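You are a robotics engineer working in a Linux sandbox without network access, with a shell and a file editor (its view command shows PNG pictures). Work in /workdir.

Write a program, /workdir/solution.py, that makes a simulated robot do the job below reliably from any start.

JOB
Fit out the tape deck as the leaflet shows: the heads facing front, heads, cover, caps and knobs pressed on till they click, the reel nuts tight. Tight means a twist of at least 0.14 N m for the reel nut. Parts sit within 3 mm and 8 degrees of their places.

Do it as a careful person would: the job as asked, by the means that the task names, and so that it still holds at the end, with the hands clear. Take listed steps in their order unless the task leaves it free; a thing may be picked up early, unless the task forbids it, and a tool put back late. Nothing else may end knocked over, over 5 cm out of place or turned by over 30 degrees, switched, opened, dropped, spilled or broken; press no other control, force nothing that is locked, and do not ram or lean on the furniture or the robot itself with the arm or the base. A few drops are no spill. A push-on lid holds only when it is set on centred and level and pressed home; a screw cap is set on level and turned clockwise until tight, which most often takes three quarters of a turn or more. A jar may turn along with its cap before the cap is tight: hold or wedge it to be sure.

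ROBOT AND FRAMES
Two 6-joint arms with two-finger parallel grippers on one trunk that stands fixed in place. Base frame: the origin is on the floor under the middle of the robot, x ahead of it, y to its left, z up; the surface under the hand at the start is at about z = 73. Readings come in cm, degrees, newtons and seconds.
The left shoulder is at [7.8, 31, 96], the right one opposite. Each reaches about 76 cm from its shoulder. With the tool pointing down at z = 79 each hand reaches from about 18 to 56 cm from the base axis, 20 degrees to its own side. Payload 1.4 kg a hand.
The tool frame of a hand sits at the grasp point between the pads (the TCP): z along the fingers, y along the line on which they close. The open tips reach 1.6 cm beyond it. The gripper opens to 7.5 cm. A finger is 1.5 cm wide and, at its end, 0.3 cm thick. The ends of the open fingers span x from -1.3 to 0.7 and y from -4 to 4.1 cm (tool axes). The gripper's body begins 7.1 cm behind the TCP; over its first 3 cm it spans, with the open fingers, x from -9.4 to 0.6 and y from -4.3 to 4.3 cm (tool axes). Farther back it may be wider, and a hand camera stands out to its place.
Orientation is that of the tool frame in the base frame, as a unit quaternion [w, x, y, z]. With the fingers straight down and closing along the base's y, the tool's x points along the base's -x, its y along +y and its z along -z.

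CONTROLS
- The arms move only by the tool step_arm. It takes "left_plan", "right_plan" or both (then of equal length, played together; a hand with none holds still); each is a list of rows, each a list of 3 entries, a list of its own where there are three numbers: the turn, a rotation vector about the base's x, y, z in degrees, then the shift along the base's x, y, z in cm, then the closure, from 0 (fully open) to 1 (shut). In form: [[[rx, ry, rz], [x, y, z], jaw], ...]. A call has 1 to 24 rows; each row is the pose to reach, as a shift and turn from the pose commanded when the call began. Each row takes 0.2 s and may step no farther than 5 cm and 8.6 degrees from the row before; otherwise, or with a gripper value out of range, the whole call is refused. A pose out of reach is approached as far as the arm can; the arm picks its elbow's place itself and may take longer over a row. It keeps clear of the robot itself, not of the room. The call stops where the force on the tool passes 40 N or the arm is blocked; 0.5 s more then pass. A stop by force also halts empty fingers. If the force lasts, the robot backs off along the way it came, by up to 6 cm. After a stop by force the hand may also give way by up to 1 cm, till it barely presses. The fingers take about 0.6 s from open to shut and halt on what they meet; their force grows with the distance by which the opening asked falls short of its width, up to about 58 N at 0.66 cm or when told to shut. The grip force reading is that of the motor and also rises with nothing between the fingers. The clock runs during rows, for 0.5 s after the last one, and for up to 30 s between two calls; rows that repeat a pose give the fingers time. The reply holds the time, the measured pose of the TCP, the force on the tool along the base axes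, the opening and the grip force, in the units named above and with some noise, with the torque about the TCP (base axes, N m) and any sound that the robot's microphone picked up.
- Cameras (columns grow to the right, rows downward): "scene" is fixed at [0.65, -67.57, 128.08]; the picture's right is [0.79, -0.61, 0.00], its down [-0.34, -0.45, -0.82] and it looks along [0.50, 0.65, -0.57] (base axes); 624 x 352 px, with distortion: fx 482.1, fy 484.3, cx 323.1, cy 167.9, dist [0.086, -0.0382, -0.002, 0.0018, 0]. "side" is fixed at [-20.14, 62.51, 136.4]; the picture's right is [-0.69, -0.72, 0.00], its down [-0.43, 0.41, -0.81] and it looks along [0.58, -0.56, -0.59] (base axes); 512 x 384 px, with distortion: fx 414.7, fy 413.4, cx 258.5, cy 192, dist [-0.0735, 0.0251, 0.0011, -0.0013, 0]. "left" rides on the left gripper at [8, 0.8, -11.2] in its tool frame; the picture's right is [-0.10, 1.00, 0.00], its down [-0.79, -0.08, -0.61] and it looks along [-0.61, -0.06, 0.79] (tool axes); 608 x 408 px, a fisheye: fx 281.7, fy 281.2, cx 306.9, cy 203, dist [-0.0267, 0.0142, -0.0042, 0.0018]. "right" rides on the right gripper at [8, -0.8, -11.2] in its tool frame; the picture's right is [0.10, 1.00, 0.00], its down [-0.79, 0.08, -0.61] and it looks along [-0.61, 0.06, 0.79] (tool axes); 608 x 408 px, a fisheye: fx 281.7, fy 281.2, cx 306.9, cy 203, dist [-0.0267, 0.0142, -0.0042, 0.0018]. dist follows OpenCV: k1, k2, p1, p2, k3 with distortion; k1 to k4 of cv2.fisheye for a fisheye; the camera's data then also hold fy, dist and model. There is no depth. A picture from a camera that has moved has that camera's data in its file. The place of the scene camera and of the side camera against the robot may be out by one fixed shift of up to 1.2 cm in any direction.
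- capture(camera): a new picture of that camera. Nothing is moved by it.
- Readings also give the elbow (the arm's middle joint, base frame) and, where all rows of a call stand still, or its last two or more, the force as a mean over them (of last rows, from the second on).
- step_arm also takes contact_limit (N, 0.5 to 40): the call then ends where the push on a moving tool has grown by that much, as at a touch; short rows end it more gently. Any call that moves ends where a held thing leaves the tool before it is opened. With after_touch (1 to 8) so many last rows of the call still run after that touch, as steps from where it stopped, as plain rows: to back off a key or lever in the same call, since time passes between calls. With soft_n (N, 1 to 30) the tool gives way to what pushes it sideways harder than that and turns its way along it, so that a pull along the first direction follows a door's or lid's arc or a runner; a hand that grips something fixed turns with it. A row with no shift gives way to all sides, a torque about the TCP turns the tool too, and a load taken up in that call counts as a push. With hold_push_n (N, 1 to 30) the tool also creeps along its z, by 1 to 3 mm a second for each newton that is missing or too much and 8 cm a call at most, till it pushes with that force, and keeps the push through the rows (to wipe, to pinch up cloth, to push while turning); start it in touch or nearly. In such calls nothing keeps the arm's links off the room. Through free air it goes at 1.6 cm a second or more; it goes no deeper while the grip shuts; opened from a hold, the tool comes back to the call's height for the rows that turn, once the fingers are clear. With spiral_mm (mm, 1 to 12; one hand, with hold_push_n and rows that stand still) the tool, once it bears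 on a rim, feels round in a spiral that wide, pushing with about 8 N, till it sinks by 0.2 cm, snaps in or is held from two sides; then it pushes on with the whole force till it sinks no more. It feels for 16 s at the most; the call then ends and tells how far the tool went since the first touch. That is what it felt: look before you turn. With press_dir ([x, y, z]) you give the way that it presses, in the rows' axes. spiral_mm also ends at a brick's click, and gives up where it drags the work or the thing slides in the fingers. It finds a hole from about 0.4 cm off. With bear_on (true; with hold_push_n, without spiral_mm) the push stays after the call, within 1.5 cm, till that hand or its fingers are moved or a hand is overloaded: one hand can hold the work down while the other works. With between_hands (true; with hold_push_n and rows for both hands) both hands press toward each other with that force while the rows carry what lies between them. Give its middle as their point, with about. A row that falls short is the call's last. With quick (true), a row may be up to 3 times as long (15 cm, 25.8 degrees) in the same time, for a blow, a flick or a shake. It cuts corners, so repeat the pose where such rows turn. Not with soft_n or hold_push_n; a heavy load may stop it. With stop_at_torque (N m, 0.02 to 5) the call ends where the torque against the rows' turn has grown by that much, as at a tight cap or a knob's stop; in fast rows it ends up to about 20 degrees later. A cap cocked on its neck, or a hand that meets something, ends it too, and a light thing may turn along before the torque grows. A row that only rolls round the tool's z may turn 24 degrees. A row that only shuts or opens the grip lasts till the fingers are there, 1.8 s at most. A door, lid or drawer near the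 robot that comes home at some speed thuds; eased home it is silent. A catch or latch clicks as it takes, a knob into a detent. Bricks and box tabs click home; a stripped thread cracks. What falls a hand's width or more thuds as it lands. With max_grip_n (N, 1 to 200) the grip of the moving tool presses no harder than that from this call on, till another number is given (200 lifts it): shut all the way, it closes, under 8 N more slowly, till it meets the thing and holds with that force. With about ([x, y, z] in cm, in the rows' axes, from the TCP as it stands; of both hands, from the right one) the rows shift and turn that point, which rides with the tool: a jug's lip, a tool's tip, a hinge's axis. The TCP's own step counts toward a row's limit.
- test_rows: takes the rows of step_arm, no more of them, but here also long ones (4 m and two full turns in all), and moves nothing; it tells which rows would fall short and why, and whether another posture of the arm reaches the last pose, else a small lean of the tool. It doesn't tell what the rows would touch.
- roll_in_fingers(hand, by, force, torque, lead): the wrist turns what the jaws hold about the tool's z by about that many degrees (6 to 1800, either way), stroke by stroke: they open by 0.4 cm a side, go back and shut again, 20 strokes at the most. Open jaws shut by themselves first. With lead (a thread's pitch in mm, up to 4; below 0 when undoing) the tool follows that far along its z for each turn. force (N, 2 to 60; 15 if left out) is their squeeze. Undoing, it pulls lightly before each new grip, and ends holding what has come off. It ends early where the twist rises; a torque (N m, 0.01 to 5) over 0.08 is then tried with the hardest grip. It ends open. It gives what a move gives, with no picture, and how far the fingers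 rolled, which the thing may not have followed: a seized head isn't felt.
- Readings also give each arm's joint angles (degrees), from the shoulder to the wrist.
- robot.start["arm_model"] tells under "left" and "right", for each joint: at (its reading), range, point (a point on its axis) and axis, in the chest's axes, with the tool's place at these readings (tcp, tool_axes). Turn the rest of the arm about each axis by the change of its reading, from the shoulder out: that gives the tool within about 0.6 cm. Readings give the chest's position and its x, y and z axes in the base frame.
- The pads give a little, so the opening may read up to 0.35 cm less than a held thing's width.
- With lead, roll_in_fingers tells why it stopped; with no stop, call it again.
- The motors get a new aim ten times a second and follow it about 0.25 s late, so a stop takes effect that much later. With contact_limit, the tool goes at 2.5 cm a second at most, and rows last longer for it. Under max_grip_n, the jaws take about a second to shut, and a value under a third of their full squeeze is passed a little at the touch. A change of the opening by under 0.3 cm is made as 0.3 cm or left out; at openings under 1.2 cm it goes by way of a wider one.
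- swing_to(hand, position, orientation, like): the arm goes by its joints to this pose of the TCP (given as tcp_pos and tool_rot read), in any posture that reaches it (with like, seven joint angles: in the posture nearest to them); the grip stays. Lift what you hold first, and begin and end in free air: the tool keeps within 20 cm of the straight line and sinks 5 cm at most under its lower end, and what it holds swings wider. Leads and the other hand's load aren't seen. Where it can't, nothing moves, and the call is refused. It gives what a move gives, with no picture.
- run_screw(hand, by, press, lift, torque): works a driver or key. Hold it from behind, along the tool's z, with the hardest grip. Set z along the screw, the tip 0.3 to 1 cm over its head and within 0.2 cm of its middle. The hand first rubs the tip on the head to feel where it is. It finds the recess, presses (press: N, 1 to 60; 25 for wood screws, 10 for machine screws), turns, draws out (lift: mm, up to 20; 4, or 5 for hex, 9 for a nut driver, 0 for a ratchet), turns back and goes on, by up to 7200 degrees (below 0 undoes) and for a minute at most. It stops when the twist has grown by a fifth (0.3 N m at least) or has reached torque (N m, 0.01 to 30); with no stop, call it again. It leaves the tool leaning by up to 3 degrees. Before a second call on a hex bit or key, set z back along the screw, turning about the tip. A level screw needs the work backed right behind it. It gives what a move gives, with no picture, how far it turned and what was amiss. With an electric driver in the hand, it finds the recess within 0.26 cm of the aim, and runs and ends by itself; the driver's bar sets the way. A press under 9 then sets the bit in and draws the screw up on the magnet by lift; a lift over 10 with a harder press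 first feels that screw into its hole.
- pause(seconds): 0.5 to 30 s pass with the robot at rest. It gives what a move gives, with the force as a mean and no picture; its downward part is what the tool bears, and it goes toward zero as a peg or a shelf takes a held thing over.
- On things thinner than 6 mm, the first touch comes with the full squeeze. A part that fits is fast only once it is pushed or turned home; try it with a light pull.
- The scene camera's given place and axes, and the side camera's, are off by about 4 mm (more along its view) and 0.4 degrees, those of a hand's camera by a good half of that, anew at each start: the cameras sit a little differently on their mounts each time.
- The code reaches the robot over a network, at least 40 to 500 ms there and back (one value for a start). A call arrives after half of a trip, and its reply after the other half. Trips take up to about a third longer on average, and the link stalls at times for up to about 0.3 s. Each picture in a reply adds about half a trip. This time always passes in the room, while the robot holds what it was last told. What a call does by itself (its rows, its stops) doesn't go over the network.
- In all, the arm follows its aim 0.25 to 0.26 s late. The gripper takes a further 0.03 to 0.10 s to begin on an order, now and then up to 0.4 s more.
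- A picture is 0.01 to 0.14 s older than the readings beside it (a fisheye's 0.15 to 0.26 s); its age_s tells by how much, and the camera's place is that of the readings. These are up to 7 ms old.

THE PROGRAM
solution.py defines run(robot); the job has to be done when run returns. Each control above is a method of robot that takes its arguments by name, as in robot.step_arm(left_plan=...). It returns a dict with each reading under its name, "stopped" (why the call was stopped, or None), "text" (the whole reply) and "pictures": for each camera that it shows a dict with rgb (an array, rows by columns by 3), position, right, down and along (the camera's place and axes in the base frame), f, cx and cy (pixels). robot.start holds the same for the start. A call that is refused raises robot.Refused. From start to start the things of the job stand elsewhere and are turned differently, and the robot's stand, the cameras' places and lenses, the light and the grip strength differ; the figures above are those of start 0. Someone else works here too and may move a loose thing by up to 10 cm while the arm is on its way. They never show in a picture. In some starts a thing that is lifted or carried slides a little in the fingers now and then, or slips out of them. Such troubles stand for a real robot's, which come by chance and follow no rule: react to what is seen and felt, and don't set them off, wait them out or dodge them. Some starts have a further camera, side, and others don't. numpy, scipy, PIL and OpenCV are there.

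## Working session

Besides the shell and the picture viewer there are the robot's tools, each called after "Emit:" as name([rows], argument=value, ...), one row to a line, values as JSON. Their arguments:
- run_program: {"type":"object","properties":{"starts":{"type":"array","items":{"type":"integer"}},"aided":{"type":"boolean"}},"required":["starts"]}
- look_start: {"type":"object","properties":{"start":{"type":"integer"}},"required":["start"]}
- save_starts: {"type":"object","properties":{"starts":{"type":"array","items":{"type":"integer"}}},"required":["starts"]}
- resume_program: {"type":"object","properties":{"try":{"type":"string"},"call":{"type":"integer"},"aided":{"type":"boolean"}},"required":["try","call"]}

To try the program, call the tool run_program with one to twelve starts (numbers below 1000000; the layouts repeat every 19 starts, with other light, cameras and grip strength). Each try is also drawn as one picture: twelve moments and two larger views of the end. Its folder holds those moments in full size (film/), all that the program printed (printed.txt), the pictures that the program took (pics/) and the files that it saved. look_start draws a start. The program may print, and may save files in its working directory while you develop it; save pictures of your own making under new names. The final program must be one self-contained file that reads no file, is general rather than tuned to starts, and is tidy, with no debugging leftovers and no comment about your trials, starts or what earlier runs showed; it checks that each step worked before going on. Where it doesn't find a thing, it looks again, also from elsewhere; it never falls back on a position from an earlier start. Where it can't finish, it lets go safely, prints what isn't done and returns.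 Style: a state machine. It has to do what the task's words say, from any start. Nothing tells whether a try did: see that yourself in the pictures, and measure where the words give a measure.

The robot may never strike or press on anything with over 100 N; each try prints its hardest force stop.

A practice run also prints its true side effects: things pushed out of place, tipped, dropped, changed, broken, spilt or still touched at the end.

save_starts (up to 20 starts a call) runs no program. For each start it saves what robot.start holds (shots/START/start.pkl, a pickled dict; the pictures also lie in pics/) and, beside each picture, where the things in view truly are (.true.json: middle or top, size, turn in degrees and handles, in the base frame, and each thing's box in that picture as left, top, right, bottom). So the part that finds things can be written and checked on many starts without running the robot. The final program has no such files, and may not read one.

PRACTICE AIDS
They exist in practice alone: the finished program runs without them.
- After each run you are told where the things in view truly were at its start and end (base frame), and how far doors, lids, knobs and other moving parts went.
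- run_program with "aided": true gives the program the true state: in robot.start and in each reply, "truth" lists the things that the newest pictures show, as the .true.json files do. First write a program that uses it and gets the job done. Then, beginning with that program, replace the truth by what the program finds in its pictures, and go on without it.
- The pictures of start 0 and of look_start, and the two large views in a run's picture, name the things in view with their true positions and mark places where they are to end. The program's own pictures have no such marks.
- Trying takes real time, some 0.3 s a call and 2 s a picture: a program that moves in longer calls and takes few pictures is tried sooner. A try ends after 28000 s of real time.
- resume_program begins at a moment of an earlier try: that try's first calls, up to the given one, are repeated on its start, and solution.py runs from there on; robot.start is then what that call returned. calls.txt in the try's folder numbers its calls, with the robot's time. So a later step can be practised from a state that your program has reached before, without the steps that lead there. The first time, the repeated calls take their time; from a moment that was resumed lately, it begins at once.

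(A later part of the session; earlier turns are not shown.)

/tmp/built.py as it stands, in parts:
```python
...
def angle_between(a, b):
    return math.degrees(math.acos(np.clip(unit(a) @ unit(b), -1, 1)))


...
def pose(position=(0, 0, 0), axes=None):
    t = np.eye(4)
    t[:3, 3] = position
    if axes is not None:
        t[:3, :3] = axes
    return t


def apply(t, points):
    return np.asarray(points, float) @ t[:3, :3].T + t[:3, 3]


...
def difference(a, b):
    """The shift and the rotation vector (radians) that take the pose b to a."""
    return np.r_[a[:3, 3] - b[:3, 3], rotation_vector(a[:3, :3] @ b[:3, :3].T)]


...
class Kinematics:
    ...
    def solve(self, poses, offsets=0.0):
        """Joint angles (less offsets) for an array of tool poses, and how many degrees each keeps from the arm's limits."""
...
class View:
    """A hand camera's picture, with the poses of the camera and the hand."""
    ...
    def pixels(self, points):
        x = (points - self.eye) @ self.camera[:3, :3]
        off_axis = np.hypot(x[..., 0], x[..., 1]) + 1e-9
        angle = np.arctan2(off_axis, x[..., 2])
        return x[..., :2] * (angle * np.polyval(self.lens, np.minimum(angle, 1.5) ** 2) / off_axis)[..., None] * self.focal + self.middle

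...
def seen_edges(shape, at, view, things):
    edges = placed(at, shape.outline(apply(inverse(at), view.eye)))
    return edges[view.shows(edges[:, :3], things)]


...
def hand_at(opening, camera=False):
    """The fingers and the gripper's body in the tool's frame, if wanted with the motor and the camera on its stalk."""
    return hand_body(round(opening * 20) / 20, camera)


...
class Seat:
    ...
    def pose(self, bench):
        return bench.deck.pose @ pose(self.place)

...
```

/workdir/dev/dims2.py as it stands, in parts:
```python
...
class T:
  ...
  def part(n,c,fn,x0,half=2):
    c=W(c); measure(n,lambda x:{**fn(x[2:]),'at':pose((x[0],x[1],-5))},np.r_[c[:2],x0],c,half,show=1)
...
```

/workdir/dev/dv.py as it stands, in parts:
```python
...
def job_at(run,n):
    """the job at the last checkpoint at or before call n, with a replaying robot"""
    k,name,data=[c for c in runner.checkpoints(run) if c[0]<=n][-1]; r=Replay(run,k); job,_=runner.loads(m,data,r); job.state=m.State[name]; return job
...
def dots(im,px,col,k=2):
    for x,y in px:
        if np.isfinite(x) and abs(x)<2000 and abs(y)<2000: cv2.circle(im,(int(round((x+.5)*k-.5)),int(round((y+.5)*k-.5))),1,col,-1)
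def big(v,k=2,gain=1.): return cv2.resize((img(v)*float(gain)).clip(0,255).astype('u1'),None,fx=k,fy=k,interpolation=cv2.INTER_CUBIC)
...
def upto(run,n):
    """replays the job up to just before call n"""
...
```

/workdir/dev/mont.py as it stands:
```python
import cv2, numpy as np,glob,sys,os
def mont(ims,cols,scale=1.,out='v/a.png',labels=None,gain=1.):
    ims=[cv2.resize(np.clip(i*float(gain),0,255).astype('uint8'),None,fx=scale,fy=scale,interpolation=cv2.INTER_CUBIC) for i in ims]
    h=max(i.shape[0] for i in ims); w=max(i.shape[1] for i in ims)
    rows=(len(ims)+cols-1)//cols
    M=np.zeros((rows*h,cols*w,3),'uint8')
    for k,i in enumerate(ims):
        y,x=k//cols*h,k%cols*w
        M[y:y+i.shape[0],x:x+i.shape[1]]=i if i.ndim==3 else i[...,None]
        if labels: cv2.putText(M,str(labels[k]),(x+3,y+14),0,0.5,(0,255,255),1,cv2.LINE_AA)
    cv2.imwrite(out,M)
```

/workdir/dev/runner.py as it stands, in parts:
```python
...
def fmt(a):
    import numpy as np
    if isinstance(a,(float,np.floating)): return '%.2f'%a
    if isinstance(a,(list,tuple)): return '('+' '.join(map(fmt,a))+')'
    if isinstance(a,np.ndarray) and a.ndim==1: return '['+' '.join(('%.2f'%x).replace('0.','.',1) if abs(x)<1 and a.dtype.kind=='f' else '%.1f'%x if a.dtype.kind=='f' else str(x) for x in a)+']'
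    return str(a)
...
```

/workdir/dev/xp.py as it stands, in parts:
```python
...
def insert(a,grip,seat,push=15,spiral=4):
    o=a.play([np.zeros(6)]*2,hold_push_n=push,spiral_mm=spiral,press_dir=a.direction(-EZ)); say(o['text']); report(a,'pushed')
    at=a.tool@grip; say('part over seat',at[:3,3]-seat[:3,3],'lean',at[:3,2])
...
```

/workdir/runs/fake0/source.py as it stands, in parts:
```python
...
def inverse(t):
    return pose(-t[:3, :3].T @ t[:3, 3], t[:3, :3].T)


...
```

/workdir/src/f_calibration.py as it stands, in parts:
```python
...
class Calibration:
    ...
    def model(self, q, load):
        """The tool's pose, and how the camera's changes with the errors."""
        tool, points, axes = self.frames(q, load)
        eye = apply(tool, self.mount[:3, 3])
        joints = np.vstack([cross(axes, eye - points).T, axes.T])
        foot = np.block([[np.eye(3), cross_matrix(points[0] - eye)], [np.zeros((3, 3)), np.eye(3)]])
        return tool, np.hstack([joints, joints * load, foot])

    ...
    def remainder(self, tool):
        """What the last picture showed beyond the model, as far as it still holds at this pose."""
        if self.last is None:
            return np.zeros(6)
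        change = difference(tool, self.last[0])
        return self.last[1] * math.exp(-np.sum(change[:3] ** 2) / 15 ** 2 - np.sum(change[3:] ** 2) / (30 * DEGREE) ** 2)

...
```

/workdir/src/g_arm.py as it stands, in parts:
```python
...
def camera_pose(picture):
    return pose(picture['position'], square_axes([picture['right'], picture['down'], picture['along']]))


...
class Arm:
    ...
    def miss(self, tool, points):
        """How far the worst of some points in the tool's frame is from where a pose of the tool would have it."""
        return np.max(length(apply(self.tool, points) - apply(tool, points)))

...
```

View /workdir/v/a.png

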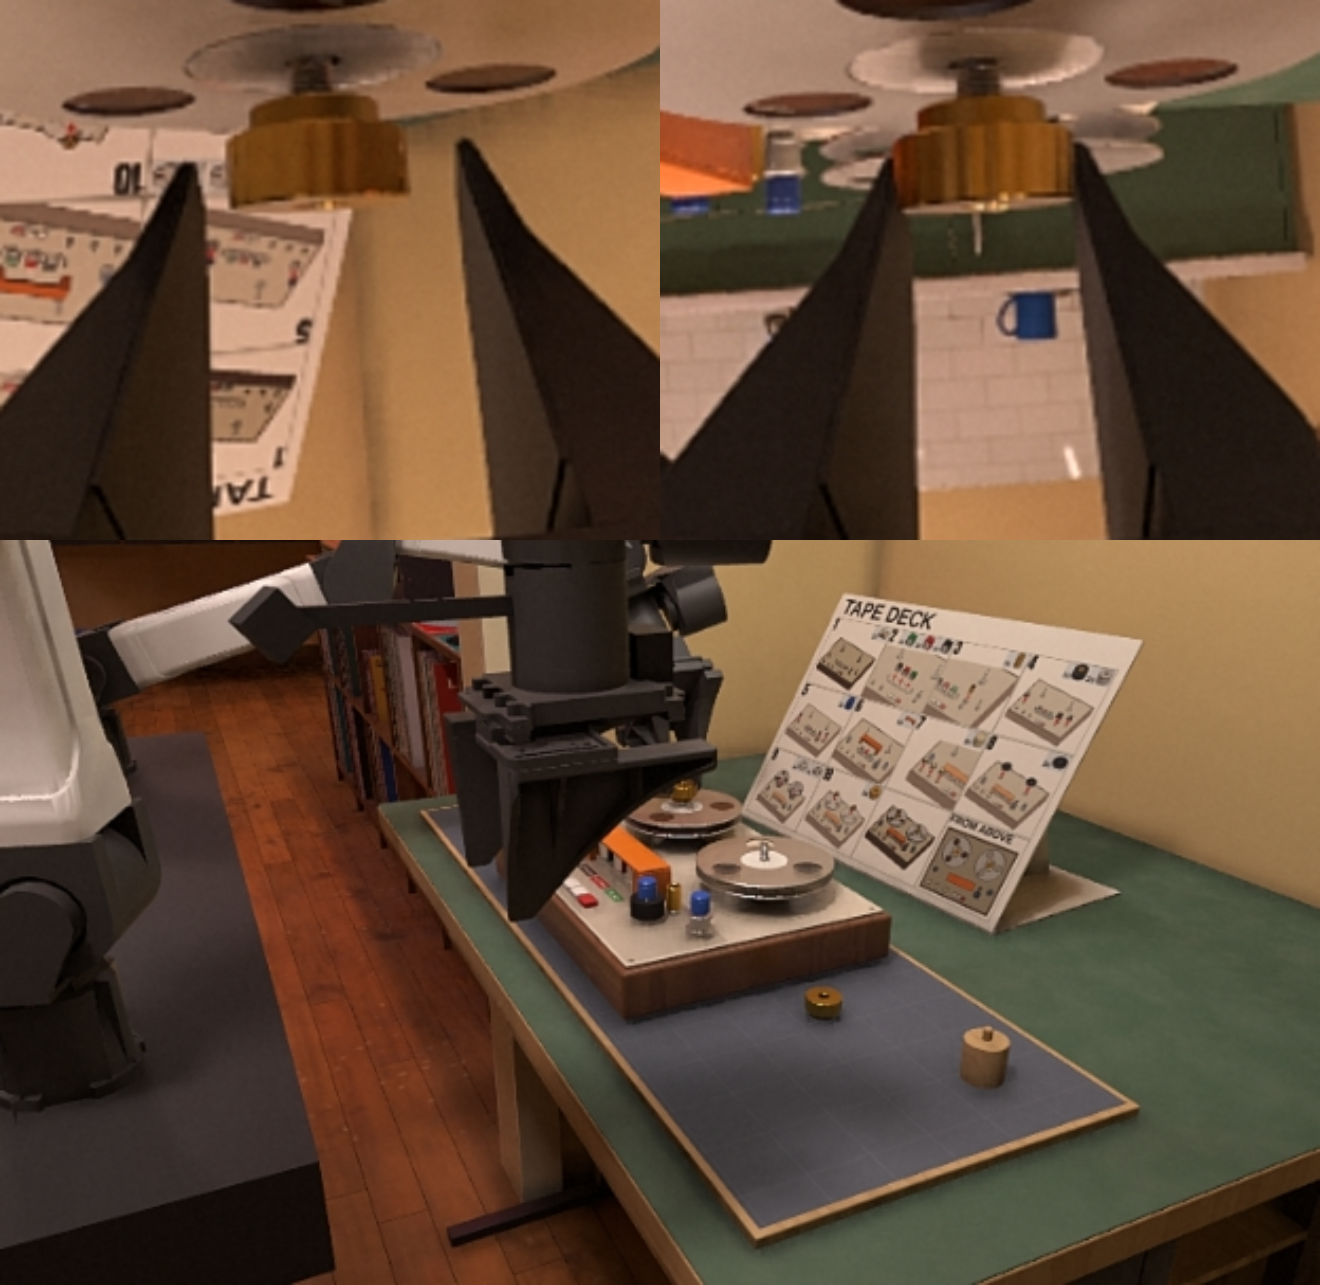

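```bash
cd /workdir/dev; cat > /tmp/t.py <<'E'
import sys,glob; sys.path.insert(0,'/workdir/dev')
from dv import *
for d in sorted(glob.glob('/workdir/runs/020_*')):
    run=d.split('/')[-1]; job=job_at(run,497 if '2019' in run else 9999)
    for arm in job.bench.arms:
        c=arm.calibration; sd=np.sqrt(np.diag(c.covariance)); ms=[]
        for angles,load,seen,weight in c.sightings:
            tool,J=c.model(angles,load); miss=difference(seen,tool@c.mount); ms.append(miss@weight@miss)
        print(run[-4:],arm.side[0],runner.fmt(np.degrees(c.errors[:6])),runner.fmt(np.degrees(c.errors[7:11])),runner.fmt(c.errors[12:15]),runner.fmt(np.degrees(c.errors[15:])),'sd',runner.fmt(np.degrees(sd[3:6])),len(ms),'chi',runner.fmt(np.percentile(ms,(50,90,100))))
E
python /tmp/t.py; grep "look left" ../runs/020_start2019/log.txt | awk '$1>380' | cut -c1-90 | head -40
```

```text
2014 l [-.41 .82 -.27 -1.8 -.71 -4.3] [.01 .05 .43 .51] [1.0 -3.1 .22] [.84 .11 2.9] sd [.09 .03 .03] 49 chi [2.2 4.6 6.5]
2014 r [-.35 .74 -.47 -.85 -.13 -1.9] [.01 .07 .53 1.0] [-.34 -2.6 -.05] [1.1 -.07 -2.5] sd [.10 .04 .04] 48 chi [1.9 4.1 16.2]
2016 l [.27 .75 .75 -1.4 -2.0 .69] [.03 .03 .70 1.6] [-3.9 -.34 .26] [1.4 .11 -1.9] sd [.10 .04 .04] 49 chi [1.8 3.8 7.3]
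2016 r [-.31 .24 -.26 -1.3 1.2 -.17] [.03 .01 .54 1.3] [-.30 -4.3 -.02] [.74 -.07 -2.2] sd [.09 .04 .04] 42 chi [2.9 6.9 9.3]
2019 l [.06 .85 -.33 2.7 2.1 .31] [.02 .07 .63 1.3] [1.6 .44 -.11] [1.1 -.08 -.43] sd [.09 .04 .04] 49 chi [2.4 6.7 16.1]
2019 r [.33 .50 .33 -.11 -1.2 3.7] [.05 -.05 .68 1.5] [3.5 -.66 .14] [1.1 -.34 2.3] sd [.10 .04 .04] 37 chi [2.5 8.0 14.1]
2021 l [-.34 .76 -.07 -3.2 .58 -.01] [.01 .08 .42 1.3] [.22 -5.9 .47] [.79 -.10 2.4] sd [.12 .04 .04] 49 chi [1.8 4.7 13.3]
2021 r [.71 -.08 .58 1.8 -1.3 5.0] [.07 .05 .55 1.0] [4.1 2.8 .19] [.67 -.23 5.0] sd [.11 .04 .04] 49 chi [2.6 11.6 18.6]
2022 l [.15 1.7 -.60 .72 1.5 .43] [-.08 .12 .71 1.2] [.61 .63 -.27] [.63 .22 -1.1] sd [.14 .03 .04] 49 chi [11.4 34.3 121.0]
2022 r [-.16 -.31 -.37 -2.4 -1.2 -2.1] [.05 .06 .34 1.3] [1.9 -2.4 -.02] [.49 -.05 -1.1] sd [.15 .06 .06] 19 chi [1.9 4.0 14.9]
2023 l [-.00 1.0 -.12 -4.7 .16 -.76] [.02 .03 .40 1.2] [-2.3 -4.7 .54] [1.1 .14 .01] sd [.09 .04 .04] 49 chi [2.0 5.5 11.4]
2023 r [-.02 .60 .58 -3.7 -.56 .60] [.02 .06 .35 .84] [1.3 -3.9 .43] [1.0 .04 -.11] sd [.09 .03 .04] 49 chi [1.6 3.9 6.3]
2025 l [-.05 .10 .45 .22 -1.2 -.89] [.04 -.05 .48 1.1] [-.46 -.42 .07] [.68 .12 .32] sd [.10 .03 .03] 49 chi [1.8 3.3 11.4]
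2025 r [-.05 .66 .24 1.2 -1.4 .16] [.03 .00 .47 1.3] [1.3 .14 .11] [.89 -.19 -.38] sd [.10 .04 .04] 37 chi [1.9 3.7 7.8]
2026 l [-.46 .60 -.72 .73 -.07 .40] [.02 .15 .45 1.4] [1.3 -2.9 -.07] [1.1 -.07 3.2] sd [.11 .03 .03] 49 chi [2.8 11.6 62.3]
2026 r [-.28 .02 -.06 -1.6 .73 -1.8] [.04 .07 .54 1.2] [-.88 -3.7 .12] [.76 -.02 -2.0] sd [.11 .04 .04] 30 chi [2.2 10.1 33.8]
2029 l [.02 .65 -.25 .81 1.2 -1.4] [.05 .13 .44 .84] [1.4 -.85 -.02] [1.5 -.11 -.15] sd [.13 .04 .05] 49 chi [4.1 9.1 55.5]
2029 r [-.32 .88 -.41 2.3 1.3 -2.5] [.04 .10 .47 1.6] [-3.2 -.51 .05] [1.0 -.13 -2.2] sd [.15 .07 .07] 25 chi [2.4 4.4 9.9]
2030 l [-.39 .66 -.42 .42 -.22 -3.0] [.04 .02 .57 1.4] [1.3 -2.4 .13] [.80 .02 2.8] sd [.11 .04 .04] 49 chi [1.7 3.8 11.4]
2030 r [.09 .34 -.03 -2.3 2.0 2.4] [.03 .09 .31 1.3] [.74 -3.4 .25] [.83 .07 .62] sd [.10 .03 .03] 49 chi [2.3 5.1 18.1]
2031 l [-.04 1.2 .07 -3.2 -1.5 1.2] [.02 .00 .36 1.7] [-1.8 -4.8 .48] [1.1 .09 .28] sd [.10 .04 .04] 49 chi [2.6 6.3 7.6]
2031 r [-.34 1.6 .70 -2.3 .37 -1.0] [.02 .10 .34 1.2] [-1.3 -4.8 .38] [2.0 .39 -2.4] sd [.11 .04 .04] 48 chi [2.4 8.5 25.7]
2032 l [-.03 .82 -.04 2.6 -.59 -.87] [.03 .01 .67 1.6] [.34 1.3 -.07] [1.1 -.05 .24] sd [.10 .04 .03] 49 chi [1.7 5.2 9.7]
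2032 r [.32 .52 .24 1.6 -1.3 1.4] [.03 .04 .43 1.0] [2.8 2.5 .11] [.86 -.47 2.3] sd [.09 .04 .04] 49 chi [2.1 5.3 9.5]
 385    look left True [47 47] [177 183] [.02 -.00 -.06]
 416    look left True [211 214] [29 29] [.06 -.05 -.01]
 420    look left True [76 80] [0 0] [.00 -.07 -.15]
 427    look left True [30 30] [89 112] [.11 .16 -.12]
 440    look left True [150 150] [214 219] [-.02 .09 .10]
 456    look left True [73 73] [139 140] [-.00 -.02 .02]
 462    look left True [77 79] [119 119] [-.01 .01 .01]
 466    look left True [71 72] [141 141] [-.03 -.00 -.01]
 479    look left True [89 89] [62 69] [.08 -.00 .08]
 487    look left True [53 53] [133 135] [.01 -.03 .01]
 497    look left True [56 56] [134 136] [-.01 .01 -.03]
 508    look left True [0 0] [93 105] [-.02 -.46 .08]
 510    look left True [60 60] [143 148] [-.03 .04 .02]
 513    look left True [78 78] [136 138] [-.04 -.01 .02]
 515    look left True [24 24] [148 149] [-.01 -.01 -.02]
 531    look left True [94 104] [154 158] [-.03 .06 -.02]
 533    look left True [202 202] [175 176] [-.02 .02 -.04]
 535    look left True [155 155] [135 140] [.01 .03 .02]
 537    look left True [232 232] [82 86] [.12 -.07 .01]
 539    look left True [103 103] [125 125] [-.01 -.01 .00]
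 541    look left True [73 73] [124 132] [-.02 -.05 .02]
 558    look left True [174 191] [137 143] [.00 .03 .03]
 560    look left True [205 219] [157 180] [-.05 .03 -.03]
 562    look left True [90 90] [27 27] [.07 -.07 -.01]
 564    look left True [230 230] [37 37] [-.03 .01 .02]
 566    look left True [91 121] [136 144] [-.01 -.16 -.02]
 568    look left True [157 162] [144 148] [-.03 -.06 -.09]
 585    look left True [101 101] [155 159] [-.03 .04 -.00]
 587    look left True [193 204] [177 177] [-.03 -.01 -.06]
 589    look left True [152 153] [131 137] [.01 -.03 -.01]
 591    look left True [234 234] [84 88] [.08 -.02 .03]
 593    look left True [104 104] [126 126] [.02 -.04 .01]
 595    look left True [74 74] [133 141] [-.04 -.03 -.04]
 611    look left True [188 192] [139 144] [-.01 .04 .04]
 613    look left True [211 220] [165 182] [-.03 .05 -.03]
 615    look left True [90 90] [26 26] [.08 -.02 .01]
 617    look left True [232 232] [37 37] [-.04 .03 .05]
 619    look left True [121 121] [135 142] [.00 -.13 .01]
 621    look left True [154 168] [129 140] [-.10 -.03 -.07]
```

```bash
cd /workdir/dev; cat > /tmp/t.py <<'E'
import sys,glob,json; sys.path.insert(0,'/workdir/dev')
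from dv import *
job=upto('020_start2019',502); arm=job.bench.arms[0]; c=arm.calibration; I=[]
for n in (554,557):
    p=json.load(open(f'/workdir/runs/021_start2019/pics/{n}_left.json')); p['rgb']=cv2.imread(f'/workdir/runs/021_start2019/pics/{n}_left.png')[...,::-1].copy()
    st=job.robot.start; w,x,y,z=st['left_tool_rot']; m0=inverse(pose(st['left_tcp_pos'],Rotation.from_quat([x,y,z,w]).as_matrix()))@camera_pose(st['pictures']['left'])
    reading=camera_pose(p)@inverse(m0); tool=c.tool(reading); q=c.kinematics.solve(reading)[0][0]
    print(n,reading[:3,3],np.degrees(q).round(1),'load',c.load(q),'tilt',angle_between(tool[:3,2],-EZ),'nut in tool',apply(inverse(tool),job.part.centre),'last',c.last[1],c.remainder(tool))
    v=View(p,tool@c.mount,tool,hand_at(3)); im=big(v,2)
    for t in [job.part]+[t for t in job.bench.parts if t.kind in (REELS,COVERS,CAPS)]:
        dots(im,v.pixels(seen_edges(t.shape,t.pose,v,())[:,:3]),(0,255,0),2)
    dots(im,v.pixels(apply(job.bench.deck.pose,DECK_MARKS[:,:3])),(255,0,255),2)
    I.append(im[:600])
cv2.imwrite('/workdir/v/a.png',np.vstack(I))
E
python /tmp/t.py
```

```text
554 [58.83  5.22 85.33] [ 34.   64.4  41.8  51.4 135.2  65.2] load [ 0.   13.03  5.68  0.61 -0.38 -0.01] tilt 50.183545186255635 nut in tool [0.63 0.25 1.37] last [ 0.01 -0.02  0.01  0.   -0.    0.  ] [ 0. -0.  0.  0. -0.  0.]
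557 [59.63  6.7  85.96] [ 13.4  66.3  38.4  53.5  39.5 -66.1] load [ 0.   13.12  5.65  0.58  0.42  0.  ] tilt 50.34200583860682 nut in tool [ 0.64 -0.43  1.34] last [ 0.01 -0.02  0.01  0.   -0.    0.  ] [ 0. -0.  0.  0. -0.  0.]
```

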